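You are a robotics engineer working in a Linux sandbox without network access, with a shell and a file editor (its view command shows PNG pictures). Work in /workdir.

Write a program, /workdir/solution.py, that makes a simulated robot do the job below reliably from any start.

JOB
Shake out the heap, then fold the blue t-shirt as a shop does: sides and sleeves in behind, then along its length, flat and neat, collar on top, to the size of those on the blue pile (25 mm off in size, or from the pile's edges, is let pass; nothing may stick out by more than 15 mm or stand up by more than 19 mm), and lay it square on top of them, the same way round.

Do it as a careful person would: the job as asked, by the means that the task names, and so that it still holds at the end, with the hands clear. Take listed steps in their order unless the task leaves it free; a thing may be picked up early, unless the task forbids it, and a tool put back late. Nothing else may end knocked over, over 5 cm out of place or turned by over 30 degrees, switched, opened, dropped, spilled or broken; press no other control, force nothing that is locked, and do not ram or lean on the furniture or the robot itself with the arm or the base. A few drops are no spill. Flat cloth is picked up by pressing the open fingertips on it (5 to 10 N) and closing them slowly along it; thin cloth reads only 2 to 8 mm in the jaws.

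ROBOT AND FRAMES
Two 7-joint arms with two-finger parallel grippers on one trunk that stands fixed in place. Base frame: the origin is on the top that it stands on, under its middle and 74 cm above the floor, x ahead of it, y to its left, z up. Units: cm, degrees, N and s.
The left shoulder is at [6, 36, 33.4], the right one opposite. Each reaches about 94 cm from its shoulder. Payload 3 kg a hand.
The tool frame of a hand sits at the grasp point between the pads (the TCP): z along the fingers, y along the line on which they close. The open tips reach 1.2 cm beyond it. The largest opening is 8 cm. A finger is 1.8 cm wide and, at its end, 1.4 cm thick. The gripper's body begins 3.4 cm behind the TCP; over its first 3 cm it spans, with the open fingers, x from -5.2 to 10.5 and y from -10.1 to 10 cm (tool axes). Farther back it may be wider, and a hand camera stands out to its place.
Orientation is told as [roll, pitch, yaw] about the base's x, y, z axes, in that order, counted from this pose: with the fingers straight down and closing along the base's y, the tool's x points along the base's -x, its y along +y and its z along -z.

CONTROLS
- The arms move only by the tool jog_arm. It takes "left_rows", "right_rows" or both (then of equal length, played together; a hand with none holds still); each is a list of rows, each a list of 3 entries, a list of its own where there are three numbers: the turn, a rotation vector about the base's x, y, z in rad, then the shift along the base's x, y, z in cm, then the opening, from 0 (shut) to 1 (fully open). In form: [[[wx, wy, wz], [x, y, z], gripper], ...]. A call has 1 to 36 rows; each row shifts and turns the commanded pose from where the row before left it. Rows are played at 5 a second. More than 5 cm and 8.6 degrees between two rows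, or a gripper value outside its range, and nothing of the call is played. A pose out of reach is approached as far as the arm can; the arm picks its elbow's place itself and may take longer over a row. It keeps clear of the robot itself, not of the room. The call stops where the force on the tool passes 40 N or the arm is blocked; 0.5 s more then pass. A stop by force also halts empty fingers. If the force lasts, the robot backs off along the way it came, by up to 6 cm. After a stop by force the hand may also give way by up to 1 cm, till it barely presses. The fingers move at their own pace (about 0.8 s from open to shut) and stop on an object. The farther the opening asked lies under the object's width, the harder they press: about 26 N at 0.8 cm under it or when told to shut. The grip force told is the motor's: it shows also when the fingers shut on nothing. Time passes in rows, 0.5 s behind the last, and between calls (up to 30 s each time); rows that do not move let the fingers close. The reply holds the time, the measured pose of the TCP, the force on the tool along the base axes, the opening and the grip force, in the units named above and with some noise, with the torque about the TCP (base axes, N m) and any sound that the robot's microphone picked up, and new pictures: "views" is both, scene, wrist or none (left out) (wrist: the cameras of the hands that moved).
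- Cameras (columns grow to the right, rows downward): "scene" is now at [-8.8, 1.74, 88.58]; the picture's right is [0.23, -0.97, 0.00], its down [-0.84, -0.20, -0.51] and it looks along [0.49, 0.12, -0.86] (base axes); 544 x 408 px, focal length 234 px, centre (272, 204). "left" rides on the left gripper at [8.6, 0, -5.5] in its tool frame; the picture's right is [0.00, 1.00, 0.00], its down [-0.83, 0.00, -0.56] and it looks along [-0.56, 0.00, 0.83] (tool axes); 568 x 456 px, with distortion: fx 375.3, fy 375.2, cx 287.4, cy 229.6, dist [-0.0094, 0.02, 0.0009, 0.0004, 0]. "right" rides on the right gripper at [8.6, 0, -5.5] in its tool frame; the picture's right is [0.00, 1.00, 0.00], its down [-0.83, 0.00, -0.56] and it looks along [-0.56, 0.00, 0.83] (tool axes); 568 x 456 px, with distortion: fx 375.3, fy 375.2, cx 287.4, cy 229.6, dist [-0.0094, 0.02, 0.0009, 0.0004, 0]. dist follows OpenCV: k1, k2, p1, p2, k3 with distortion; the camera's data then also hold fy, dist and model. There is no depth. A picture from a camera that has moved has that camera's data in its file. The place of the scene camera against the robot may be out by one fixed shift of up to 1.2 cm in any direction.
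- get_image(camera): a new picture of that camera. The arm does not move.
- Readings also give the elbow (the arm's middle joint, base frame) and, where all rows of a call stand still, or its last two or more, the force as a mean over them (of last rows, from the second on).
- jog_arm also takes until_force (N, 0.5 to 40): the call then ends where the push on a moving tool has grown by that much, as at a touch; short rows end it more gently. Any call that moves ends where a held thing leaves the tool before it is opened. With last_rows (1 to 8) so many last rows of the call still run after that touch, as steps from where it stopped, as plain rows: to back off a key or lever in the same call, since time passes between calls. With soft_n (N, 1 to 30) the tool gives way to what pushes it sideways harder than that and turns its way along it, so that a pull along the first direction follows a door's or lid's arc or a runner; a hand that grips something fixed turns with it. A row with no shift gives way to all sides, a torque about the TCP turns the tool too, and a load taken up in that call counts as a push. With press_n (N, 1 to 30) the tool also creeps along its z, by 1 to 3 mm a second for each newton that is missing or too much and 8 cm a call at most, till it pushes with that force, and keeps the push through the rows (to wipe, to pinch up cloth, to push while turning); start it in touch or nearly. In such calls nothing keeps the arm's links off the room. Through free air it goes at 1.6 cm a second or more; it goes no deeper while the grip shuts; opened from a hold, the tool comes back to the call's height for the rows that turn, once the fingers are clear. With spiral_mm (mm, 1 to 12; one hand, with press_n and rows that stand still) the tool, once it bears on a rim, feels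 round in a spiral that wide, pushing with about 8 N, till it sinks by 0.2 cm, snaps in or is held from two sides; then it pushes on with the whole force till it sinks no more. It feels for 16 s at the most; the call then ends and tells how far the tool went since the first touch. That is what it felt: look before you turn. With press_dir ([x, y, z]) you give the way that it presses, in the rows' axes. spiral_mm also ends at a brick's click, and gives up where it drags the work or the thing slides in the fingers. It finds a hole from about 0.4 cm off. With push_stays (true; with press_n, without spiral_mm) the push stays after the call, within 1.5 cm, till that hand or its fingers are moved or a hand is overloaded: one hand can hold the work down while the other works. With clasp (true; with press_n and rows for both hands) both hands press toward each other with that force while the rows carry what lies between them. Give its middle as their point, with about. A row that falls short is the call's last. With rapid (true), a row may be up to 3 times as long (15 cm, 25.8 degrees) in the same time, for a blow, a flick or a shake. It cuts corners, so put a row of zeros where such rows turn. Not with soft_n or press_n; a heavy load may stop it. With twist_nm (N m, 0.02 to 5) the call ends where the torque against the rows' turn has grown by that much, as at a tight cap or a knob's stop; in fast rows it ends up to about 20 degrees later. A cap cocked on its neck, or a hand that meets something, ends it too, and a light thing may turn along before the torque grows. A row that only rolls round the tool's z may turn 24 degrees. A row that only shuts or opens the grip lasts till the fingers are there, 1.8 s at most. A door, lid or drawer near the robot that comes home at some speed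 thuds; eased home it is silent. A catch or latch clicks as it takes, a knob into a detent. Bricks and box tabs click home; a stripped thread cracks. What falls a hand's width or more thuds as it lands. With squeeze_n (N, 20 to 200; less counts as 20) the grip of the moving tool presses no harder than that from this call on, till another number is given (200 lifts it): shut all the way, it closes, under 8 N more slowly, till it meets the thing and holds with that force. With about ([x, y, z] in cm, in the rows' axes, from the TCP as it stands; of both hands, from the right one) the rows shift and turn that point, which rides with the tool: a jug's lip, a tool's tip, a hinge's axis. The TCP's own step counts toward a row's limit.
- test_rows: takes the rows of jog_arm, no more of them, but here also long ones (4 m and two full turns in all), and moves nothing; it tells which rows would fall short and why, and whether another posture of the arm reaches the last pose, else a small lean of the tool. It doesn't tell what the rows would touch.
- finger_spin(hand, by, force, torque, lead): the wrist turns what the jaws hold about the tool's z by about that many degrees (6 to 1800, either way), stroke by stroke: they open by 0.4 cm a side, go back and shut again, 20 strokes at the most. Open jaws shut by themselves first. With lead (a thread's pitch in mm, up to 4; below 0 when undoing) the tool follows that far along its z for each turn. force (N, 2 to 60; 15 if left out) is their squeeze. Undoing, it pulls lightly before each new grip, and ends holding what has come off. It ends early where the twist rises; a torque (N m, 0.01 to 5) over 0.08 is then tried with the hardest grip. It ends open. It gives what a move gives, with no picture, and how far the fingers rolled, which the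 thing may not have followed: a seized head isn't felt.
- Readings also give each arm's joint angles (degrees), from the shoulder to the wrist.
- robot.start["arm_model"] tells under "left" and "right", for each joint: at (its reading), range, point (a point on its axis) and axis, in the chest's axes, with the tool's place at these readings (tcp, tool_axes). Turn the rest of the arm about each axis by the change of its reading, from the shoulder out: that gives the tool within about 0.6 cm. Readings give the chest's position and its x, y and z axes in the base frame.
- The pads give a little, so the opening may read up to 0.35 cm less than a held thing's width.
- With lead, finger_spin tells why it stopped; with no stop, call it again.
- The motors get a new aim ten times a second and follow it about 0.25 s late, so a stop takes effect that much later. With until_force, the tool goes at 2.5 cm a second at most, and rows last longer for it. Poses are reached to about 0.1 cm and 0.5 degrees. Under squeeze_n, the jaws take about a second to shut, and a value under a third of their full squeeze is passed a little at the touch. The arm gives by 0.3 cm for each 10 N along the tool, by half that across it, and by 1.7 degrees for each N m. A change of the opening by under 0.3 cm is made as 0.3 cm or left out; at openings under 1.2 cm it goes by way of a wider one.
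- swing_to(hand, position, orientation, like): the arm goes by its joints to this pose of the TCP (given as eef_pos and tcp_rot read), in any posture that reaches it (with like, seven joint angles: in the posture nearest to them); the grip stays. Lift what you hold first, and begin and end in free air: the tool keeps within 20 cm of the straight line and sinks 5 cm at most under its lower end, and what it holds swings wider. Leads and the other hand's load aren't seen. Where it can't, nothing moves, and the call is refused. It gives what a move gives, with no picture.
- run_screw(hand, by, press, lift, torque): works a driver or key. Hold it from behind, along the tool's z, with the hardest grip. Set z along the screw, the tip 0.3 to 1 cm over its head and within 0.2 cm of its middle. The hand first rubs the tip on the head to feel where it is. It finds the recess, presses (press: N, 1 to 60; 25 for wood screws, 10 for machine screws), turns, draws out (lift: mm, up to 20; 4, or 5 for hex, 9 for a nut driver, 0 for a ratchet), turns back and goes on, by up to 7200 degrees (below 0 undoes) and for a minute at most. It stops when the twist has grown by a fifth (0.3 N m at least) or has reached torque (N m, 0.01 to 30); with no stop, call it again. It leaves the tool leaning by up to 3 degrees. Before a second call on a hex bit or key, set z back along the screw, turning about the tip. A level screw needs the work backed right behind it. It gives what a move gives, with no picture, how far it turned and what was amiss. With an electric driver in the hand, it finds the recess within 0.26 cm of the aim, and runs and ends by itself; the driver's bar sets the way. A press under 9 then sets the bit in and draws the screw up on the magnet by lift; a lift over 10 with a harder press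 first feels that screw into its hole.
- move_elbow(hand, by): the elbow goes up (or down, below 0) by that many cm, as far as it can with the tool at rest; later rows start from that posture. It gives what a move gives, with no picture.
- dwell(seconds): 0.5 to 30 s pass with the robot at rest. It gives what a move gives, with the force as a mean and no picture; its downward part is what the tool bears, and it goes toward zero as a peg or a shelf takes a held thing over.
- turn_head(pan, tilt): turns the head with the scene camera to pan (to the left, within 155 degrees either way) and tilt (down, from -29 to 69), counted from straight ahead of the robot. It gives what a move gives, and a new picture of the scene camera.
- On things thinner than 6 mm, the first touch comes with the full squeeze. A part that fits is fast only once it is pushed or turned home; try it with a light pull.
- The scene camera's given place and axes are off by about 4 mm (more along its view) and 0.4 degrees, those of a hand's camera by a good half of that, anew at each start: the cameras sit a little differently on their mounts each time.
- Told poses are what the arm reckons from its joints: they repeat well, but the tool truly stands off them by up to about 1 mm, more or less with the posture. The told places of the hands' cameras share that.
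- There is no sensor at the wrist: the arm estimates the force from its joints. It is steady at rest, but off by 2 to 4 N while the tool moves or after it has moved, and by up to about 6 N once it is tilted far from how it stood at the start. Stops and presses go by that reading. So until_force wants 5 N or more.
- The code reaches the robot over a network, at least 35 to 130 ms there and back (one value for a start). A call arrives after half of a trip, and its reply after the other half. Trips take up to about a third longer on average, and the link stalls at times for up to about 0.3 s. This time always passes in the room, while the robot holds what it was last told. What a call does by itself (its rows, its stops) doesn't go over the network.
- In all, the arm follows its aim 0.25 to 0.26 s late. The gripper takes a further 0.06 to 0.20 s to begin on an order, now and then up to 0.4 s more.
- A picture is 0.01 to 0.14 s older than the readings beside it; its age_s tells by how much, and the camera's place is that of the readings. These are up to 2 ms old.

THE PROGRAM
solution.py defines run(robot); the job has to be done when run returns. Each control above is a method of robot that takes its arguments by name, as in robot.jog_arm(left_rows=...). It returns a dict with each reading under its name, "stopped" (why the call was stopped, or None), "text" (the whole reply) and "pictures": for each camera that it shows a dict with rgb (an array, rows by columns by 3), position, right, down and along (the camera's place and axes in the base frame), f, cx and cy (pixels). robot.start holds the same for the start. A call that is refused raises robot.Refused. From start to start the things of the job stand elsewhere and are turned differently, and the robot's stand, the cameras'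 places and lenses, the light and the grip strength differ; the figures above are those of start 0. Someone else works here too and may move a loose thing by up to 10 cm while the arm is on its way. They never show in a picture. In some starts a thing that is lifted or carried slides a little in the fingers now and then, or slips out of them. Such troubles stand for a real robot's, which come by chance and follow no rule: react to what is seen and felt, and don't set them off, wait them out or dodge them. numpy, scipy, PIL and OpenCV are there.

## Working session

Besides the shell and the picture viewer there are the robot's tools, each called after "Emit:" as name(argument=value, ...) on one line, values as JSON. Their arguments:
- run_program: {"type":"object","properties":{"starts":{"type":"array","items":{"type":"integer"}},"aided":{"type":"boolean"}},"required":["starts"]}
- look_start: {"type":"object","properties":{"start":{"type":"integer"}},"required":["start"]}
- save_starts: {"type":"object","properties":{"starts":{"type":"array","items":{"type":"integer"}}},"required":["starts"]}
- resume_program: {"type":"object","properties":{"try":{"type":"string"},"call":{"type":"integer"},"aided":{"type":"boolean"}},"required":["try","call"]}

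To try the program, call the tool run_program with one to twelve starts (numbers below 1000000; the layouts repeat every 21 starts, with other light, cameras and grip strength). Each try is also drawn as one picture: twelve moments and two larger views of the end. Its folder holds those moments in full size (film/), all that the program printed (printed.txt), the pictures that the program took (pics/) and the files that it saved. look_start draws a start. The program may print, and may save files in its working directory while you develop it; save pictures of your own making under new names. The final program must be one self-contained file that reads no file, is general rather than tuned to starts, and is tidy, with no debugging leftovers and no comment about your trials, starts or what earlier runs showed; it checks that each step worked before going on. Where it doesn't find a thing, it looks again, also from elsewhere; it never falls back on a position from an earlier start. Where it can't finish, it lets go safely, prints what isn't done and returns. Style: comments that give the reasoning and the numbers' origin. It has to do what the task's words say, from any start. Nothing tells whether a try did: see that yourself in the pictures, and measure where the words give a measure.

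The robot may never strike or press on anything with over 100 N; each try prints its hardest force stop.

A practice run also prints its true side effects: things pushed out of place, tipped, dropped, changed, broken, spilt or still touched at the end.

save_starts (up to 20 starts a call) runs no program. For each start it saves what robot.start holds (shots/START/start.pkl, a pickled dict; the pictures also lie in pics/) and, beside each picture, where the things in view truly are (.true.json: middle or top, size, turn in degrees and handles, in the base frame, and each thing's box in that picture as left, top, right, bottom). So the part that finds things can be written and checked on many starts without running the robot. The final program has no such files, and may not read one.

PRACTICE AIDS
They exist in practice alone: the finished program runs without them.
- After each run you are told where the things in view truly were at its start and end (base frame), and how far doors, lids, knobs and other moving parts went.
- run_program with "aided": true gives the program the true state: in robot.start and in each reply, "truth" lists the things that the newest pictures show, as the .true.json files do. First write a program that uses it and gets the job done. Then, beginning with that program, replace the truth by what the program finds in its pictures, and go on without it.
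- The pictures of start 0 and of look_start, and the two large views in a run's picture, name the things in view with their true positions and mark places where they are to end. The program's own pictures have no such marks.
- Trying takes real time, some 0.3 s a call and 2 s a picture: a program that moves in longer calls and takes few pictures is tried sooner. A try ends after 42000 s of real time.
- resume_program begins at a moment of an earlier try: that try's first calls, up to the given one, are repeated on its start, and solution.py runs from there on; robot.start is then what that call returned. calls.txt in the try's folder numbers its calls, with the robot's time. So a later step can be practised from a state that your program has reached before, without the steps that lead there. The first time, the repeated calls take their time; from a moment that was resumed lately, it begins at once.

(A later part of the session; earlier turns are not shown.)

```bash
cd /workdir; cat src/a_robot.py; cat src/b_see.py
```

```text
"""Shake out a t-shirt, fold it as a shop does and lay it on the pile.

1. Shake out: the hands pass the shirt from corner to corner, shaking it each time, till they
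   hold it by one side (sleeve in the right hand, hem in the left) with the print toward the robot.
2. Sides in: it is laid face up, lifted by the line on which that side folds, and laid again in
   an S, which puts both sides and sleeves behind. That leaves a strip across the table.
3. Along its length: the strip is lifted by its middle and the hem half drawn under the collar half.
4. Onto the pile: a folded shirt keeps its shape only while two hands draw it over a surface, and
   the right hand cannot do that where the pile stands. So the pile is slid on its board to the
   shirt, the shirt is drawn up onto it, and the pile is slid back to its place.
Each step is checked in a picture; a poor result is shaken out and folded again.

Units are cm, degrees and N, in the base frame.
"""
import cv2
import numpy as np
from scipy import ndimage as ndi
from scipy.spatial.transform import Rotation

HANDS = ('left', 'right')
SIDE = {'left': 1, 'right': -1}
OTHER = {'left': 'right', 'right': 'left'}
FAST = dict(rapid=True, step=9, turn=16)  # for empty hands: about 60 % of the longest rapid row


class Failed(Exception):
    """A step did not leave what the next one needs."""


def both(f):
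    return {h: f(h) for h in HANDS}


# ---------------------------------------------------------------- geometry

DOWN = np.diag([-1., 1., -1.])  # the tool's axes at roll, pitch and yaw 0


def unit(angle):
    return np.array([np.cos(np.radians(angle)), np.sin(np.radians(angle))])


def heading(d):
    return np.degrees(np.arctan2(d[1], d[0]))


def nearest_angle(angle, wanted, period):
    return (angle - wanted + period / 2) % period - period / 2 + wanted


def rotation(vector):
    return cv2.Rodrigues(np.asarray(vector, float))[0]


def rotation_vector(R):
    return cv2.Rodrigues(R)[0].ravel()


def tool(yaw, lean_x=0, lean_y=0):
    """Tool axes: fingers down and turned by yaw, then leant so that they point toward +x and +y."""
    return rotation(np.radians([lean_y, -lean_x, 0])) @ rotation([0, 0, np.radians(yaw)]) @ DOWN


def tool_angles(R):
    """The arguments of tool() that give R."""
    lean = unit(heading(R[:, 2])) * np.degrees(np.arccos(np.clip(-R[2, 2], -1, 1)))
    return np.r_[-heading((tool(0, *lean).T @ R)[:, 0]), lean]


def across(hand, lean_x=0, lean_in=0):
    """Fingers that close along x, across an edge stretched between the hands; camera outward."""
    return tool(-SIDE[hand] * 90, lean_x, -SIDE[hand] * lean_in)


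class Rect:
    """A rectangle on the table. u runs from its collar end to its other end, v to the left of u."""

    def __init__(self, centre, angle, length=0.0, width=0.0):
        self.centre, self.angle = np.array(centre, float), angle
        self.length, self.width = length, width
        self.u, self.v = unit(angle), unit(angle + 90)

    @staticmethod
    def around(points, angle):
        """The smallest one round the points, with u within 45 degrees of that angle."""
        axes = Rect((0, 0), nearest_angle(cv2.minAreaRect(points.astype(np.float32))[2], angle, 90))
        q = axes.local(points)
        return Rect(axes.at(*(q.min(0) + q.max(0)) / 2), axes.angle, *np.ptp(q, axis=0))

    def at(self, along, aside):
        return self.centre + self.u * along + self.v * aside

    def local(self, points):
        return (points - self.centre) @ np.c_[self.u, self.v]

    def outside(self, points):
        """How far each point lies beyond the edges (below 0: inside)."""
        return (np.abs(self.local(points)) - [self.length / 2, self.width / 2]).max(-1)

    def moved(self, centre, angle):
        return Rect(centre, angle, self.length, self.width)


# ---------------------------------------------------------------- the arms

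class Arm:
    """An arm's kinematics. The robot does not keep its elbows off the walls, so each path is
    followed on this model before it is played."""

    UPPER, FORE = 32.7, 39.3  # shoulder to elbow and elbow to wrist, as arm_model has them
    HAND, OFFSET = 21.0, 8.8  # the wrist lies this far behind the TCP and beside the tool's axis

    def __init__(self, start, hand):
        model, chest = start['arm_model'][hand], np.array(start['chest position'])
        self.side = SIDE[hand]
        self.at, self.range = np.array(model['at']), np.array(model['range'])
        self.points = np.array(model['point']) + chest
        self.axes = np.array(model['axis']) / np.linalg.norm(model['axis'], axis=1)[:, None]
        self.tcp, self.tool = np.array(model['tcp']) + chest, np.array(model['tool_axes']).T
        self.shoulder = self.points[1]

    def forward(self, q):
        """TCP, tool axes, and the joints' points and axes at these joint angles."""
        R, t, points, axes = np.eye(3), np.zeros(3), np.empty((7, 3)), np.empty((7, 3))
        for i, angle in enumerate(np.radians(q - self.at)):
            points[i], axes[i] = R @ self.points[i] + t, R @ self.axes[i]
            turn = rotation(axes[i] * angle)
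            R, t = turn @ R, turn @ (t - points[i]) + points[i]
        return R @ self.tcp + t, R @ self.tool, points, axes

    def step(self, q, p, R, swivel=0.0):
        """A damped least-squares step toward a pose, swinging the elbow by swivel on the way.
        Gives the new angles, and the joints' points and the pose's error before the step."""
        tcp, axes_now, points, axes = self.forward(q)
        error = np.r_[(p - tcp) / 100, 0.3 * rotation_vector(R @ axes_now.T)]  # 1 rad counts as 0.3 m
        r = (tcp - points) / 100
        speed = axes[:, [1, 2, 0]] * r[:, [2, 0, 1]] - axes[:, [2, 0, 1]] * r[:, [1, 2, 0]]
        J = np.vstack([speed.T, 0.3 * axes.T])
        d = J.T @ np.linalg.solve(J @ J.T + (1e-4 + error @ error / 2) * np.eye(6), error)
        if swivel:
            free = np.linalg.svd(J)[2][-1]
            elbow = np.cross(axes[:3], points[3] - points[:3]).T @ free[:3]
            sense = np.sign(elbow @ np.cross(points[4] - points[0], points[3] - points[0]))
            d += free * np.radians(swivel) * sense
        d *= min(1, 0.3 / (np.abs(d).max() + 1e-9))
        return np.clip(q + np.degrees(d), *self.range.T), points, 100 * np.linalg.norm(error)

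    @staticmethod
    def swivel(points):
        """The elbow's angle from the top of its circle round the line from shoulder to wrist."""
        line = (points[4] - points[0]) / np.linalg.norm(points[4] - points[0])
        level, elbow = np.cross([0, 0, 1], line), points[3] - points[0]
        return np.degrees(np.arctan2(elbow @ level, elbow @ np.cross(line, level)))

    def room(self, q, points, walls_only=False):
        """What is left, in cm, before the elbow or wrist meets the wall behind, the wall on the
        right or the head's post (the links' thickness is allowed for); also, scaled to match,
        before a joint's limit, a low elbow, or a twisted upper arm that stands nearly upright,
        from where the shoulder may spin round."""
        elbow = points[3]
        walls = min(elbow[0] + 11, elbow[1] + 40, points[4:, 1].min() + 46, np.hypot(*elbow[:2]) - 18)
        if walls_only:
            return walls
        joints = np.minimum(q - self.range[:, 0], self.range[:, 1] - q).min()
        return min(walls, (joints - 2) / 2, (60 - abs(self.swivel(points))) / 5, (40 + abs(q[1]) - abs(q[2])) / 5)

    def follow(self, q, poses, walls_only=False):
        """How many of the poses the arm passes with room to spare, and the least room on the way."""
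        least = 99
        needed = min(-2 if walls_only else 0, self.room(q, self.forward(q)[2], walls_only) - 0.3)
        for n, (p, R, _) in enumerate(poses):
            for _ in range(4):
                q, points, error = self.step(q, p, R)
            room = self.room(q, points, walls_only)
            if room < needed or (error > 1.5 and not walls_only):
                return n, least
            least = min(least, room)
        return len(poses), least

    def rise(self, reach):
        """The upper arm's angle over the level (rad), elbow up, with the wrist at shoulder + reach."""
        d = np.linalg.norm(reach, axis=-1)
        cosine = (self.UPPER ** 2 + d * d - self.FORE ** 2) / (2 * self.UPPER * d)
        return np.arcsin(reach[..., 2] / d) + np.arccos(np.clip(cosine, -1, 1))

    def postures(self, q):
        """Other joint angles for the same pose: elbow up, then swung ever farther to each side."""
        p, R, points, _ = self.forward(q)
        reach = points[4] - points[0]
        upright = q
        for roll in (0, 60, -60):
            # The elbow sits 14.6 degrees off the upper arm's axis.
            k = [-self.side * heading(reach), 90 - 14.6 - np.degrees(self.rise(reach)), 0, q[3], 0, 60, q[6] + roll]
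            k = np.clip(k, *self.range.T)
            for _ in range(25):
                k, _, error = self.step(k, p, R)
            if error < 0.05:
                upright = k
                break
        for steps in (0, 2, -2, 4, -4, 6, -6):
            k = upright
            for swivel in [8 * np.sign(steps)] * abs(steps) + [0] * 3:
                k = self.step(k, p, R, swivel)[0]
            yield k

    def eased(self, p, R, axis=None, roomy=False):
        """R, leant (about axis, or toward the shoulder) by the least that keeps the wrist 27 to
        67 cm from the shoulder, where the arm is neither folded up nor stretched out, and the
        elbow off the walls. Roomy: a little more, where that takes the wrist out to 31 cm."""
        level = np.r_[unit(heading(p - self.shoulder) - 90), 0]
        axis = level if axis is None else axis
        leans, z = np.radians(np.arange(-70, 71, 2.0))[:, None], R[:, 2]
        z = z * np.cos(leans) + np.cross(axis, z) * np.sin(leans) + axis * (axis @ z) * (1 - np.cos(leans))
        beside = np.cross(level, z)
        beside /= np.linalg.norm(beside, axis=1)[:, None]
        reach = p - self.HAND * z - self.OFFSET * beside - self.shoulder
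        d = np.linalg.norm(reach, axis=1)
        outward = reach[:, :2] / np.linalg.norm(reach[:, :2], axis=1)[:, None]
        elbow = self.shoulder[:2] + self.UPPER * np.cos(self.rise(reach))[:, None] * outward
        lack = np.maximum.reduce([d - 67, 27 - d, -8 - elbow[:, 0], -41 - elbow[:, 1], 0 * d])
        lack += 0.05 * roomy * np.maximum(31 - d, 0)
        return rotation(axis * leans[np.argmin(lack + 0.5 * np.abs(leans[:, 0])), 0]) @ R

    def wound(self, p, yaw):
        """That yaw, give or take full turns, as the last joint's range allows it at p. The range's
        middle is 45 degrees off the line from the shoulder."""
        return nearest_angle(yaw, heading(p - self.shoulder) - 45 * self.side, 360)


class Bot:
    """The robot, moved along waypoints (position, tool axes, opening; None keeps what is),
    and what it knows of the job."""

    def __init__(self, robot):
        self.robot, self.state = robot, robot.start
        self.arm = both(lambda h: Arm(robot.start, h))
        self.grip = both(lambda h: 1.0)
        self.pile = None  # where the pile is
        self.outline = None  # points round it, in its own axes
        self.home = None  # where it belongs, while it is away from there
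        self.flaws = None  # on the last attempt: what is amiss, in place of starting over

    def call(self, name, **arguments):
        try:
            self.state = getattr(self.robot, name)(**arguments)
        except self.robot.Refused as why:
            raise Failed(f'{name} was refused: {why}')
        return self.state

    def pos(self, hand):
        return np.array(self.state[hand + '_eef_pos'], float)

    def rot(self, hand):
        return Rotation.from_euler('xyz', self.state[hand + '_tcp_rot'], degrees=True).as_matrix() @ DOWN

    def joints(self, hand):
        return np.array(self.state[hand + '_joint angles'], float)

    def holds(self, hand):
        """Cloth reads 2 mm or more in the jaws, nothing reads about 0."""
        return self.grip[hand] == 0 and self.state[hand + '_opening'] > 0.12

    def check_hold(self, hands=HANDS):
        for h in hands:
            if not self.holds(h):
                raise Failed(f'the {h} hand has no cloth')

    def require(self, ok, flaw):
        if not ok and self.flaws is None:
            raise Failed(flaw)
        if not ok:
            self.flaws.append(flaw)

    def path(self, ways, step=4.8, turn=8.4, ease=True):
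        """The waypoints cut into rows' poses, equally many for each hand. With ease, the tool
        may lean where the arm needs it."""
        poses = {h: [] for h in ways}
        now = {h: (self.pos(h), self.rot(h), self.grip[h]) for h in ways}
        for waypoints in zip(*ways.values()):
            goal, angles, swing, rows = {}, {}, {}, 1
            for h, waypoint in zip(ways, waypoints):
                arm = self.arm[h]
                p, R, grip = (old if new is None else new for new, old in zip(waypoint, now[h]))
                p = np.array(p, float)
                R = arm.eased(p, R) if ease and waypoint[1] is not None else R
                goal[h], angles[h] = (p, R, grip), tool_angles(now[h][1])
                swing[h] = tool_angles(R) - angles[h]
                swing[h][0] = nearest_angle(swing[h][0], 0, 360)
                if abs(swing[h][0]) > 90:  # a big turn goes the way round that the wrist can
                    swing[h][0] = arm.wound(p, angles[h][0] + swing[h][0]) - arm.wound(now[h][0], angles[h][0])
                rows = max(rows, np.linalg.norm(p - now[h][0]) / step, 1.04 * np.linalg.norm(swing[h]) / turn)
            for t in np.linspace(0, 1, int(np.ceil(rows)) + 1)[1:]:
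                for h in ways:
                    p, R = now[h][0] + (goal[h][0] - now[h][0]) * t, tool(*(angles[h] + swing[h] * t))
                    poses[h].append((p, self.arm[h].eased(p, R) if ease and t < 1 else R, goal[h][2]))
            now = goal
        return poses

    def posture(self, hand, poses, spare=0):
        """Give the arm the posture in which it gets farthest along the poses, and tell how many
        of them to play next. The posture is changed only well above the table."""
        arm, q = self.arm[hand], self.joints(hand)
        n, room = arm.follow(q, poses)
        high, empty = self.pos(hand)[2] > 12, self.grip[hand] > 0
        twisted = empty and (abs(q[2]) > 45 or abs(arm.swivel(arm.forward(q)[2])) > 30)
        if high and (n < len(poses) or twisted or (spare and room < spare)):
            best, score = q, n + min(room, 3) / 10 - 0.5 * twisted
            for k in arm.postures(q):
                strays = np.linalg.norm(arm.forward((q + k) / 2)[0] - self.pos(hand))
                if arm.room(k, arm.forward(k)[2]) < 0 or (strays > 4 and not empty):
                    continue
                passed, room = arm.follow(k, poses)
                if passed + min(room, 3) / 10 > score + 0.05 and (passed == len(poses) or n < 4):
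                    best, score = k, passed + min(room, 3) / 10
                if score >= len(poses) + 0.25:
                    break
            if best is not q and self.swing(hand, self.state, best):
                n = arm.follow(self.joints(hand), poses)[0]
        if n < len(poses) and (n < 4 or not high):  # the robot copes with its own limits
            n = arm.follow(self.joints(hand), poses, walls_only=True)[0]
        return n if n == len(poses) else max(n - 1, min(n, 1))

    def swing(self, hand, readings, joints):
        try:
            self.call('swing_to', hand=hand, position=list(readings[hand + '_eef_pos']),
                      orientation=list(readings[hand + '_tcp_rot']), like=[float(a) for a in joints])
        except Failed:
            return False
        return True

    def prepare(self, ease=True, **ways):
        """Choose the postures now for a path on which they cannot be changed."""
        for hand, poses in self.path(ways, ease=ease).items():
            self.posture(hand, poses, spare=1.0)

    def move(self, left=None, right=None, step=4.8, turn=8.4, ease=True, views='none', touch=False,
             exact=True, **options):
        """Go along the waypoints, by at most step and turn a row. Tells whether the move was
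        stopped, which is a failure unless a touch was expected."""
        ways = {h: w if isinstance(w, list) else [w] for h, w in zip(HANDS, (left, right)) if w is not None}
        poses = self.path(ways, step, turn, ease)
        goal = {h: poses[h][-1][0] for h in ways}
        longest = np.array([0.149, 4.99]) * (3 if options.get('rapid') else 1)  # a row's limits
        while True:
            n = min(36, *(self.posture(h, poses[h]) for h in ways))
            if n == 0:
                raise Failed('there is no room for the arm')
            rows = {h + '_rows': [] for h in ways}
            for h in ways:
                p, R = self.pos(h), self.rot(h)
                for to_p, to_R, self.grip[h] in poses[h][:n]:
                    w, d = (v * min(1, most / (np.linalg.norm(v) + 1e-9))
                            for v, most in zip((rotation_vector(to_R @ R.T), to_p - p), longest))
                    rows[h + '_rows'].append([w.tolist(), d.tolist(), float(self.grip[h])])
                    p, R = p + d, rotation(w) @ R
                poses[h] = poses[h][n:]
            done = not any(poses.values())
            stopped = self.call('jog_arm', views=views if done or touch else 'none', **rows, **options)['stopped']
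            if stopped and touch:
                return True
            if stopped:
                self.check_hold([h for h in ways if self.grip[h] == 0])
                raise Failed(stopped)
            if done:
                break
        if exact and any(np.linalg.norm(self.pos(h) - goal[h]) > 3 for h in ways):
            raise Failed('a hand did not get where it was sent')
        return False

    def jog(self, hands, shifts, **options):
        """The same plain rows for each of these hands, with the fingers shut."""
        self.grip.update({h: 0.0 for h in hands})
        rows = [[[0, 0, 0], [0, 0, z], 0] for z in shifts]
        return self.call('jog_arm', **{h + '_rows': rows for h in hands}, **options)


# ---------------------------------------------------------------- seeing

CELL = 0.25  # of the map into which pictures are laid; about two pixels of a hand's camera
MAP = np.stack(np.meshgrid(np.arange(70, -10, -CELL), np.arange(100, -55, -CELL), indexing='ij'), -1)
PILE_TOP = 4.7  # a board of 0.8 and two folded shirts of about 2
STACK_TOP = 6.5  # where the outline is widest once the third shirt lies on them
ASIDE = ([50, -38, 26], across('right', -10), 1)  # the right hand, out of the left camera's view


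def seen_at(picture, mask, points):
    """The picture's mask at the places where these points show in it."""
    d = points - np.asarray(picture['position'])
    depth = np.maximum(d @ picture['along'], 1e-3)
    x, y = d @ picture['right'] / depth, d @ picture['down'] / depth
    if 'dist' in picture:
        k1, k2, p1, p2, k3 = picture['dist']
        r2 = np.minimum(x * x + y * y, 2.0)
        gain = 1 + k1 * r2 + k2 * r2 ** 2 + k3 * r2 ** 3
        x, y = (x * gain + 2 * p1 * x * y + p2 * (r2 + 2 * x * x),
                y * gain + p1 * (r2 + 2 * y * y) + 2 * p2 * x * y)
    column = picture['cx'] + picture['f'] * x
    row = picture['cy'] + picture.get('fy', picture['f']) * y
    return cv2.remap(*(a.astype(np.float32) for a in (mask, column, row)), cv2.INTER_LINEAR) > 0.5


def cloth_and_ink(picture, points):
    """Which points show blue cloth, and which of them show its print. Blueness is a ratio of
    colours, which shade does not change, taken against the picture's least blue parts, which
    takes out the camera's colour cast; the cloth lies about 0.6 above them."""
    log = np.log(cv2.GaussianBlur(picture['rgb'].astype(np.float32), (0, 0), 0.8) + 8)
    blueness = log[..., 2] - (log[..., 0] + log[..., 1]) / 2
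    blue = blueness > np.median(blueness[blueness < np.percentile(blueness, 5) + 0.35]) + 0.3
    cloth = seen_at(picture, ndi.binary_fill_holes(ndi.binary_closing(blue, iterations=2) | blue), points)
    return cloth, ndi.binary_erosion(cloth, iterations=4) & ~seen_at(picture, blue, points)


def pieces(mask, least):
    """The mask's connected parts of more than so many cells, largest first."""
    labels, count = ndi.label(mask)
    sizes = np.bincount(labels.ravel(), minlength=count + 1)
    return [labels == k for k in 1 + np.argsort(-sizes[1:]) if sizes[k] > least]


class View:
    """A picture laid onto the level plane at height z, as seen from above."""

    def __init__(self, picture, z):
        self.camera, self.z = np.asarray(picture['position']), z
        self.cloth, self.ink = cloth_and_ink(picture, np.dstack([MAP, np.full(MAP.shape[:2], z)]))

    def things(self, pile=None):
        """The blue things of over 30 square cm, apart from what the pile covers."""
        cloth = self.cloth
        for z in (0, PILE_TOP) if pile else ():
            scale = (self.camera[2] - z) / (self.camera[2] - self.z)
            cloth = cloth & (pile.outside(self.camera[:2] + (MAP - self.camera[:2]) * scale) > 2)
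        return pieces(ndi.binary_opening(cloth, iterations=2), 30 / CELL ** 2)

    def shirt(self, pile):
        """The loose shirt's points, and those of each line of its print (the lines run along x)."""
        things = self.things(pile)
        if not things:
            raise Failed('the shirt is not in view')
        ink = self.ink & things[0]
        lines = [MAP[line & ink] for line in pieces(ndi.binary_dilation(ink, np.ones((7, 1))), 40)]
        return MAP[things[0]], [line for line in lines if len(line) > 15]


def look(bot, at, z):
    """Look straight down on a place with the left hand's camera, which is set 34 degrees off the
    fingers. They hide the far side, so the hand stands a little beyond the place."""
    bot.move(left=([at[0] + 9, at[1], 45], tool(0, -34), 1), right=ASIDE, views='wrist', exact=False, **FAST)
    return View(bot.state['pictures']['left'], z)


def survey(bot, z):
    """Look down from high enough to see all 68 cm of the shirt lying across the table."""
    bot.move(left=[([48, 20, 30], across('left', -10), 1), ([43, 0, 51], tool(-3, -28, -7), 1)],
             right=[([50, -33, 22], *ASIDE[1:]), ASIDE], views='wrist', **FAST)
    return View(bot.state['pictures']['left'], z)


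def corner(points, toward):
    """Where to pinch the corner that reaches farthest that way, and the way it points.
    3 cm in from the tip leaves room for the cloth to slide a little in the fingers."""
    tip = points[np.argmax(points @ toward)]
    way = heading(tip - points[np.linalg.norm(points - tip, axis=1) < 6.5].mean(0))
    return tip - 3 * unit(way), way


def extent(points, axis, value):
    """The least and the greatest other coordinate of the points that have this one."""
    line = points[np.abs(points[:, axis] - value) < 0.6, 1 - axis]
    if not len(line):
        raise Failed('the shirt does not lie as it should')
    return np.array([line.min(), line.max()])


def hanging_outline(bot):
    """From the scene picture, at each hundredth of the way from the left hand to the right: how
    far below the hands the cloth ends. Also the share of it that shows print."""
    left, right = bot.pos('left'), bot.pos('right')
    drop = np.arange(0, 80, 0.5)[:, None]
    points = left + (right - left) * np.linspace(0, 1, 101)[None, :, None] - drop[..., None] * [0, 0, 1]
    cloth, ink = cloth_and_ink(bot.state['pictures']['scene'], points)
    parts = pieces(cloth & (points[..., 2] > -3), 100)
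    if not parts:
        raise Failed('nothing is seen hanging from the hands')
    cloth = parts[0]
    return np.where(cloth, drop, 0).max(0), ink[cloth].mean()
```

```bash
cd /workdir; cat src/c_pile.py; cat src/shim.py; cat mk; ls t; cat t/pins.py; cat t/allholds.py; cat t/cls3.py
```

```text
# ---------------------------------------------------------------- the pile

def find_pile(bot):
    """The pile is the blue thing that fills its rectangle. Look closely at what the head sees,
    then along the table."""
    seen = View(bot.state['pictures']['scene'], PILE_TOP).things()
    places = sorted((MAP[thing].mean(0) for thing in seen), key=lambda p: -p[1])
    for x, y in places + [(36, y) for y in (60, 35, 10, -15)]:
        at = np.array([np.clip(x, 30, 42), y])
        view = look(bot, at, PILE_TOP)
        for thing in view.things():
            pile = Rect.around(MAP[thing], 0)
            full = thing.sum() * CELL ** 2 > 0.88 * pile.length * pile.width  # the collar's notch is 5 %
            whole = np.linalg.norm(pile.centre - at) < 14 and 22 < pile.width < pile.length < 42
            ink = pile.local(MAP[thing & view.ink])
            if full and whole and len(ink):
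                if np.median(ink[:, 0]) < 0:  # the print lies in the half away from the collar
                    raise Failed('the pile lies with its collars away from the robot')
                bot.pile, bot.outline = pile, outline(thing, pile)
                return
    raise Failed('the pile was not found')


def outline(thing, pile):
    """48 points round a thing's edge, in the pile's axes."""
    edge = pile.local(MAP[thing & ~ndi.binary_erosion(thing)])
    return edge[np.argsort(heading(edge.T))[np.linspace(0, len(edge) - 1, 48).astype(int)]]


def fit_outline(cloth, edge, guess):
    """The pile's pose within 12 cm and 30 degrees of the guess that lays the points of its edge
    on the cloth's outline, and the misfit from 0 to 1. The errors are capped, so cloth that
    touches the pile or a hidden stretch of edge does not draw the fit aside."""
    depth = (ndi.distance_transform_edt(cloth) - ndi.distance_transform_edt(~cloth)) * CELL
    a, b = guess.length / 2, guess.width / 2
    inner = [(x, y) for x in np.linspace(6 - a, a - 2, 4) for y in np.linspace(2 - b, b - 2, 4)]
    x, y = np.vstack([edge, inner]).T
    best = np.r_[guess.centre, guess.angle]
    for reach, cap in ((12, 3), (2, 1.5), (0.5, 0.8)):
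        steps = np.linspace(-reach, reach, 13)
        poses = best + np.stack(np.meshgrid(steps, steps, 2.5 * steps), -1).reshape(-1, 3)
        cos, sin = unit(poses[:, 2:])
        places = np.array([poses[:, :1] + cos * x - sin * y, poses[:, 1:2] + sin * x + cos * y])
        error = ndi.map_coordinates(depth, (MAP[0, 0, :, None, None] - places) / CELL, order=1, mode='nearest')
        error[:, len(edge):] = np.minimum(error[:, len(edge):], 0)
        misfit = np.minimum(np.abs(error), cap).mean(1) / cap
        best = poses[misfit.argmin()]
    return guess.moved(best[:2], best[2]), misfit.min()


def see_pile(bot, z):
    """Measure where the pile is now; look from other places if its outline does not fit."""
    fits = []
    for shift in ((0, 0), (0, 12), (0, -12)):
        fits.append(fit_outline(look(bot, bot.pile.centre + shift, z).cloth, bot.outline, bot.pile))
        bot.pile, misfit = min(fits, key=lambda fit: fit[1])
        if misfit < 0.5:
            return
    if misfit > 0.65:
        raise Failed('the pile is not where it should be')


# The pile is slid by the left hand's open fingers, flat against one face. A pose is (x, y, angle).
# A push is (face, ahead, aside, turn): face is the way it goes, counted from the pile's u.
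# A board pushed at a spot beside its middle turns by spot * way / r^2, where r is how far from the
# middle it bears on the table. While that spot lies between the fingers, it follows the hand.
BEARING = 260  # r^2: between 150 for a board that bears all over and 450 for one on its corners
SLANT = 0.2  # aside over ahead; more, and the fingers would slide along the face
END_TURN = 1.35  # degrees a cm; the shirts overhang the board's ends, and sharper turns twist them on it


def offset(x, y, angle, ahead, aside):
    cos, sin = unit(angle)
    return x + ahead * cos - aside * sin, y + ahead * sin + aside * cos


def slid(pose, push, t=1.0):
    """The pile's pose after that share of the push."""
    (x, y, angle), (face, ahead, aside, turn) = pose, push
    return (*offset(x, y, angle + face + turn * t / 2, ahead * t, aside * t), angle + turn * t)


def halves(pile, face):
    """How far from the middle the fingers meet a face, and half the face's length. They meet the
    collar end between the collar's tips, and the folded end at its bulge."""
    a, b = pile.length / 2, pile.width / 2
    return np.where(face % 180, b, np.where(face % 360, a + 0.9, a - 0.4)), np.where(face % 180, a - 0.5, b)


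def possible(pile, face, ahead, aside, turn):
    """The nearest push that the pile follows. The fingers, 5.4 cm to each side, both meet the face
    till they are half way to its corner, and the push may act 3.5 cm farther out."""
    depth, width = halves(pile, face)
    aside, most = np.clip(aside, -SLANT * ahead, SLANT * ahead), (width / 2 + 3.5) * ahead
    turn = np.clip(turn, *(np.degrees((s * most - depth * aside) / BEARING) for s in (-1, 1)))
    turn = np.where(face % 180, turn, np.clip(turn, -END_TURN * ahead, END_TURN * ahead))
    return np.array([face, ahead, aside, turn])


def fingers(pile, pose, push, t, gap=0):
    """Where the TCP is during the push, and the way it pushes. The fingertips stand 2 cm ahead of it."""
    (x, y, angle), (face, ahead, aside, turn) = slid(pose, push, t), push
    depth, width = halves(pile, face)
    spot = np.clip(-(BEARING * np.radians(turn) + depth * aside) / ahead, -width / 2, width / 2)
    return (*offset(x, y, angle + face, -depth - gap - 2, spot), angle + face)


def clear(bot, pose, push, least_y):
    """Whether the pile has room for the push, and the arm can do it."""
    pile, (foot_x, foot_y), ok = bot.pile, bot.arm['left'].shoulder[:2], True

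    def room(x, y, angle):
        """The middle keeps 10 cm inside the far edge and within reach, and the edges left of least_y
        and off the left arm's foot, which is 9.5 cm in radius."""
        along, aside = offset(0, 0, -angle, foot_x - x, foot_y - y)
        foot = np.hypot(np.maximum(abs(along) - pile.length / 2, 0), np.maximum(abs(aside) - pile.width / 2, 0))
        cos, sin = abs(unit(angle))
        right = y - sin * pile.length / 2 - cos * pile.width / 2
        return np.minimum.reduce([47 - x, x - 27, 68 - y, right - least_y, foot - 10.8])

    needed = min(0, room(*pile.centre, pile.angle) - 0.2)
    for t in np.linspace(0, 1, 6):
        x, y, way = fingers(pile, pose, push, t)
        wrist = np.hypot(*offset(x - foot_x, y - foot_y, way, -13, 0))
        outward = abs(nearest_angle(way - heading((x - foot_x, y - foot_y)), 0, 360)) < 50  # twists the forearm
        ok = ok & (27 < wrist) & (wrist < 70) & ~outward & (y > least_y + 10) & (room(*slid(pose, push, t)) > needed)
    x, y, _ = slid(pose, push)
    return ok & ((x > 33) | (y > 45))  # close before the arm's foot, the hand could not get behind it again


def miss(pose, goal):
    """How far a pose is off, in cm; 3 degrees shift the pile's corners by about 1 cm."""
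    return np.sqrt((pose[0] - goal.centre[0]) ** 2 + (pose[1] - goal.centre[1]) ** 2 + (pose[2] - goal.angle) ** 2 / 9)


def next_push(bot, goal, least_y, care):
    """Try all series of up to four pushes, the last aimed at the goal and the others from a fixed
    choice, and give the first push of the best series; None where it is best to leave the pile be.
    A push costs 1, a little more if it is long or, as the last, turns sharply. Each cm left over
    costs care, and no push is counted on to come nearer than 0.8 cm."""
    pile = bot.pile
    face, ahead, slant, bend = (a.ravel() for a in np.meshgrid(
        (0, 90, 180, 270), (2, 4, 7, 10, 13, 17, 21, 26, 32, 39), (-0.17, 0, 0.17), (-2.6, -1.3, 0, 1.3, 2.6)))
    choice = np.unique(possible(pile, face, ahead, slant * ahead, bend * ahead), axis=1)
    poses, cost, first = np.r_[pile.centre, pile.angle][:, None], np.ones(1), None
    least, best = care * miss(poses, goal)[0], None
    for number in range(1, 5):
        x, y, angle = poses
        way, middle = goal.centre[:, None] - [x, y], (angle + goal.angle) / 2
        face = 90 * np.round((heading(way) - middle) / 90)
        ahead, aside = offset(0, 0, -middle - face, *way)
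        last = possible(pile, face, np.maximum(ahead, 0.3), aside, goal.angle - angle)
        total = cost + (last[1] + 10 * abs(last[3]) / last[1]) / 60 + care * np.maximum(miss(slid(poses, last), goal), 0.8)
        total[~clear(bot, poses, last, least_y)] = np.inf
        if total.min(initial=np.inf) < least:
            least, best = total.min(), (last if first is None else first)[:, total.argmin()]
        if number == 4 or least < number + 1 + 0.8 * care:  # no longer series can be better
            break
        i, k = np.nonzero(clear(bot, poses[:, :, None], choice[:, None], least_y))
        first = choice[:, k] if first is None else first[:, i]
        poses, cost = np.array(slid(poses[:, i], choice[:, k])), cost[i] + 1 + choice[1, k] / 60
        order = np.argsort(cost)  # of the ways to the same 1.5 cm and 4 degrees, keep the cheapest
        keep = order[np.unique(np.round(poses[:, order].T / [1.5, 1.5, 4]) @ [1e6, 1e3, 1], return_index=True)[1]]
        poses, cost, first = poses[:, keep], cost[keep], first[:, keep]
    return best


def slide_pile(bot, push):
    pile, foot = bot.pile, bot.arm['left'].shoulder[:2]
    pose = (*pile.centre, pile.angle)

    def hand(t, gap, z):
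        # Leant by 38 degrees, the gripper's body stays off the shirts, and at z = 1.7 the fingertips
        # bear on the board. Higher up, the hand stands out from the shoulder so as not to fold the arm.
        *p, way = fingers(pile, pose, push, t, gap)
        wrist = p - 13 * unit(way) - foot
        out = max(0, 23 + 0.7 * z - np.linalg.norm(wrist))
        return np.r_[p + out * unit(heading(p - foot)), z], tool(way - 182, *38 * unit(way)), 1

    slide = [hand(t, 0, 1.7) for t in np.linspace(0, 1, 9)]
    away = [hand(1, 2.5, 2), hand(1, 3.5, 10), hand(1, 3.5, 17)]
    bot.move(left=hand(0, 4, 17), ease=False, **FAST)
    bot.prepare(ease=False, left=[hand(0, 3.5, 1.7)] + slide + away)
    for gap in (3.5, 7):  # a corner of the board may stand out from under the shirts
        bot.move(left=hand(0, gap, 8), ease=False)
        if not bot.move(left=hand(0, gap, 1.7), ease=False, step=1, touch=True, until_force=10):
            break
    else:
        raise Failed('something lies where the fingers should go down')
    for t, part in ((0.5, slide), (1, away)):  # half way is the best guess if the push is cut short
        *centre, angle = slid(pose, push, t)
        bot.pile = pile.moved(centre, angle)
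        bot.move(left=part, ease=False, step=1.5 if part is slide else 4.8)


def steer(bot, goal, least_y, z, care):
    """Push and look till another push is not worth while. Gives how far the pile is off then.
    Each push shifts the shirts a little on their board, so the later ones must gain more."""
    mishaps = 0
    for pushes in range(10):
        push = next_push(bot, goal, least_y, care if pushes < 6 else min(care, 1))
        if push is None or mishaps > 2:
            break
        try:
            slide_pile(bot, push)
        except Failed as why:
            print('A push went wrong:', why)
            withdraw(bot)
            mishaps += 1
        see_pile(bot, z)
    return miss((*bot.pile.centre, bot.pile.angle), goal)


def fetch_pile(bot, fold):
    """Bring the pile in line with the folded shirt, collar end toward it; the shirt follows the
    hands, so a few cm do not matter. The gap of 8 cm leaves room for the hands, and for the shirt's
    lower half to straighten before it meets the pile. Much nearer than x = 40, the right arm
    would meet the left one over the pile."""
    see_pile(bot, PILE_TOP)
    bot.home = bot.pile
    x, y = fold.centre
    goal = bot.pile.moved((np.clip(x, 42, 44), y + 8 + bot.pile.length / 2), 90)
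    if steer(bot, goal, y + 3, PILE_TOP, care=0.7) > 6:
        raise Failed('the pile could not be brought to the shirt')


def return_pile(bot, z):
    if steer(bot, bot.home, -12, z, care=2) > 3.5:  # the board may be 1.5 cm farther off than the shirts
        raise Failed('the pile is not back in its place')
    bot.home = None


# ================================================================ development only
import time as _time
_LOG = open('log.txt', 'w')
np.set_printoptions(precision=1, suppress=True, linewidth=200)
_print = print
def log(*a): _print(*a, file=_LOG, flush=True)
def print(*a): _print(*a); log('PRINT', *a)
Rect.__repr__ = lambda s: 'Rect(%.1f %.1f a=%.1f %.1fx%.1f)' % (*s.centre, s.angle, s.length, s.width)
_call = Bot.call
FILM = True
class _Cap(Exception): pass
def _logged(s, name, **k):
    if FILM and name == 'jog_arm' and k.get('views', 'none') == 'none' and (0 in s.grip.values()): k['views'] = 'scene'
    t = _time.time(); s.n = getattr(s, 'n', 0) + 1
    try: st = _call(s, name, **k)
    except Failed as e: log(s.n, name, 'REFUSED', e); raise
    log(s.n, name, 't=%.1f real=%.0f' % (st['time'], _time.time() - t), *[x for h in HANDS for x in (h[0].upper(), st[h + '_eef_pos'], np.round(st[h + '_tcp_rot']).astype(int).tolist(), st[h + '_opening'], 'F', st[h + '_wrist_force'], 'E', np.round(st[h + '_elbow']).astype(int).tolist())], st.get('stopped') or '')
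    for c, p in (st.get('pictures') or {}).items(): log('   pic', c, int(p['rgb'][::37, ::41].sum()))
    if st['time'] > CAP or _time.time() - _T0 > REAL: print('CAP'); raise _Cap
    for t in st.get('truth') or []:
        if 'neck' in t: log('   truth', t['own_corners'], t['neck'], t['lies_open'], t['top_z'], t['corners'], t['centre'])
    return st
Bot.call = _logged
def things(b): return [(t['name'][:5], *t['centre'][:2], t['yaw']) for t in b.state.get('truth') or [] if 'own_corners' not in t]
def cloth(b): return ([t for t in b.state.get('truth') or [] if 'neck' in t] or [None])[0]
def held(b):
    t = cloth(b)
    if t is None: return ''
    d = both(lambda h: np.linalg.norm(np.array(t['own_corners']) - b.pos(h), axis=1))
    return {h: (int(d[h].argmin()), float(d[h].min().round(1))) for h in HANDS}
def stereo(b, c, name):
    for dy in (-7, 7):
        b.move(left=([c[0] + 9, c[1] + dy, 40], tool(0, -34), 1), views='wrist', exact=False, **FAST); log('STEREO', name, b.n)
def _wrap(name, after=None):
    f = globals()[name]
    def g(b, *a, **k):
        log('==', name, *a)
        if name in ('fold_sides', 'fold_length', 'draw_onto_pile', 'pick_up', 'take_lowest'): b.stage = name
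        if name in ('see_strip', 'check_stack') and FORCE == [name]: f(b, *a, **k); FORCE.clear(); raise Failed('forced')
        r = f(b, *a, **k)
        x = after(b, r, *a) if after else ''
        if name in ('see_pile', 'slide_pile', 'widen', 'pinch', 'find_pile', 'hold_up'): log('-->', name, r, x)
        elif after or r is not None: _print('%3d t=%.0f' % (b.n, b.state['time']), name, '' if r is None else r, x or ''); log('-->', name, r, x)
        return r
    globals()[name] = g
top_z = lambda b: 'top_z %s' % (cloth(b) or {}).get('top_z')
def sides(b, name):
    f = b.pile.at(b.pile.length / 2, 0)
    try:
        b.move(left=[([57, f[1] - 3, 24], tool(-178, -10), 1), ([60, f[1] - 3, 11.5], tool(-178, -25), 1)], views='wrist', exact=False, **FAST); log('SIDE', name, b.n)
        b.move(left=[([57, f[1] + 3, 24], tool(-150, -10), 1), ([f[0] + 2, f[1] + 12, 24], tool(-90, 0, -15), 1), ([f[0] + 2, f[1] + 12, 10], tool(-90, 0, -28), 1)], views='wrist', exact=False, **FAST); log('END', name, b.n)
        b.move(left=([f[0] + 2, f[1] + 12, 25], tool(-90, 0, -10), 1), exact=False, **FAST)
    except Failed as e: print('side view', e); withdraw(b)
_flare = flare
def flare(b):
    f = _flare(b); print('flare', round(f, 2)); return f
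_wrap('find_pile', lambda b, r: (b.pile, things(b)))
_wrap('see_pile', lambda b, r, z: (b.pile, things(b)))
_wrap('hold_up', lambda b, r: held(b))
_wrap('pinch', lambda b, r, t, *a: ' '.join('%s %s %s %s' % (h[0], b.pos(h), b.state[h + '_opening'], b.state[h + '_wrist_force'][2]) for h in t))
_wrap('pinch_through', lambda b, r, *a: [b.state[h + '_opening'] for h in HANDS])
_wrap('see_strip', lambda b, r: top_z(b))
_wrap('see_packet', lambda b, r, t: top_z(b))
_wrap('check_stack', lambda b, r, p: top_z(b))
_wrap('return_pile', lambda b, r, z: (top_z(b), STEREO and z > 5 and stereo(b, b.pile.centre, 'end')))
_wrap('widen')
for _n in ('pick_up', 'take_lowest', 'change_corner', 'lay_face_up', 'fold_line', 'fold_sides', 'fold_length', 'fetch_pile', 'draw_onto_pile', 'clear_pile', 'withdraw'): _wrap(_n)
_wrap('slide_pile', lambda b, r, p: (p, b.pile))
_require = Bot.require
def _soft(s, ok, flaw):
    if not ok: print('FLAW', flaw)
    if not any(w in flaw for w in LENIENT): _require(s, ok, flaw)
Bot.require = _soft
STEREO = True
LENIENT = ()
CAP, REAL, _T0 = 1600, 11500, _time.time()
FORCE = []
_check = Bot.check_hold
def _slip(s, hands=HANDS):
    if FORCE == [getattr(s, 'stage', '')] and min(s.pos(h)[2] for h in HANDS) > 20:
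        h = 'left' if FORCE.pop() == 'fold_length' else 'right'
        print('forced slip', h); s.move(**{h: [(None, None, 0.6)] * 3})
    _check(s, hands)
Bot.check_hold = _slip
ATTEMPTS = 2

_run = run
def run(robot):
    FORCE[:] = [k for x, k in ((53.16, 'check_stack'), (61.87, 'see_strip'), (52.62, 'draw_onto_pile'), (62.16, 'fold_length'), (56.36, 'fold_sides')) if abs(robot.start['left_eef_pos'][0] - x) < 0.035]
    print('FORCE', FORCE)
    try: _run(robot)
    except _Cap: pass
#!/bin/bash
cd /workdir; cat src/a_robot.py src/b_see.py src/c_pile.py src/d_cloth.py > core.py; cat core.py "$@" > solution.py
allholds.py
cls.py
cls2.py
cls3.py
cuff.py
cuff17.py
d10.py
d9.py
dry.py
dry2.py
dry3.py
dry_s.py
e1.py
fl.py
held.py
hl.py
hv.py
log.txt
pins.py
plan.py
plan2.py
see.py
slip.py
strips.py
sub.py
import sys,re,glob,pickle,os; sys.path.insert(0,'/workdir'); os.chdir('/workdir')
import numpy as np
from lp import index
from util import load
import core
from core import View,MAP,Rect,SIDE
out=[]
for d in sorted(glob.glob('runs/02[0-9]_start*')):
    r=d[5:]
    if os.path.exists(d+'/pins.pkl'): out+=pickle.load(open(d+'/pins.pkl','rb')); continue
    o=[]; I={(x[0],x[2]):x[3] for x in index(r)}; st=''; pile=None
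    for l in open(d+'/log.txt'):
        m=re.match(r'(\d+) (\w+) t=([\d.]+) real=(\d+) L (\[.*?\]) .* R (\[.*?\]) ',l)
        if m: n,L,R=int(m[1]),eval(m[5]),eval(m[6])
        if l.startswith('   truth'): T=np.array(re.findall(r'-?\d+\.\d+',l)[:15],float).reshape(5,3)
        m=re.match(r'--> (find|see)_pile None \(Rect\(([-\d.]+) ([-\d.]+) a=([-\d.]+) ([\d.]+)x([\d.]+)',l)
        if m: v=[float(x) for x in m.groups()[1:]]; pile=Rect(v[:2],*v[2:])
        if l.startswith('== ') and not l.startswith('== pinch'): st=l[3:].strip()
        if l.startswith('== pinch ') and st.split()[0] in('take_lowest','change_corner'):
            hand='left' if "{'left'" in l else 'right'; f=I.get((n,hand))
            if not f: continue
            p=[float(x) for x in re.findall(r'-?\d+\.\d+',l.replace('float64',''))[:2]]
            pts=View(load(f),0.5).shirt(pile)[0]
            o.append(dict(run=r,n=n,st=st,hand=hand,f=f,p=p,T=T,L=L,R=R,pts=pts.astype(np.float32)))
    pickle.dump(o,open(d+'/pins.pkl','wb')); out+=o
pickle.dump(out,open('/tmp/pins.pkl','wb')); print(len(out))
import sys,re,glob,os,pickle; sys.path.insert(0,'/workdir'); sys.path.insert(0,'/workdir/t'); os.chdir('/workdir')
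import numpy as np
from util import load
from lp import index
from see import Fake,hanging_outline,Failed
out=[]
for d in sorted(glob.glob('runs/0[12]*')):
    r=d[5:]
    if r<'017': continue
    L=open(d+'/log.txt').read()
    H=[]
    if os.path.exists(d+'/holds.pkl'): H=pickle.load(open(d+'/holds.pkl','rb'))
    elif '   pic' in L:
        I={x[0]:x[3] for x in index(r) if x[2]=='scene'}
        for l in L.split('\n'):
            m=re.match(r'(\d+) (\w+) t=([\d.]+) real=(\d+) L (\[.*?\]) .* R (\[.*?\]) ',l)
            if m: last=(int(m[1]),eval(m[5]),eval(m[6]))
            if l.startswith('   truth'): T=np.array(re.findall(r'-?\d+\.\d+',l)[:15],float).reshape(5,3)
            if l.startswith('--> hold_up') and I.get(last[0]): H.append(dict(n=last[0],L=last[1],R=last[2],T=T,line=l,f=I[last[0]]))
    for h in H:
        b=Fake({'pictures':{'scene':load(h['f'])},'left_eef_pos':h['L'],'right_eef_pos':h['R']})
        try: h['depth'],h['ink']=hanging_outline(b)
        except Failed: continue
        h['run']=r; out.append(h)
pickle.dump(out,open('/tmp/holds.pkl','wb')); print(len(out))
import sys; sys.path.insert(0,'/workdir/t')
from cls import *
from collections import Counter
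class B:
    def pos(s,h): return np.array([47,30*core.SIDE[h],60.])
    def move(s,**k): pass
core.shake=lambda *a,**k:0
C=Counter()
for h in H:
    if h['run']<'019': continue
    long=abs(h['R'][2]-h['L'][2])<3
    L=open('runs/%s/log.txt'%h['run']).read(); seg=L[:L.index(h['line'])]; span=float(re.findall(r'--> widen ([\d.]+)',seg)[-1])
    core.widen=lambda b,s:span; core.hanging_outline=lambda b:(h['depth'],h['ink'])
    r=core.hold_up(B())[0]; C[h['k'],r]+=1
    if not r.startswith(h['k']): print(h['run'],h['n'],label(h),h['k'],'->',r,round(span),h['p'])
print(C)
```

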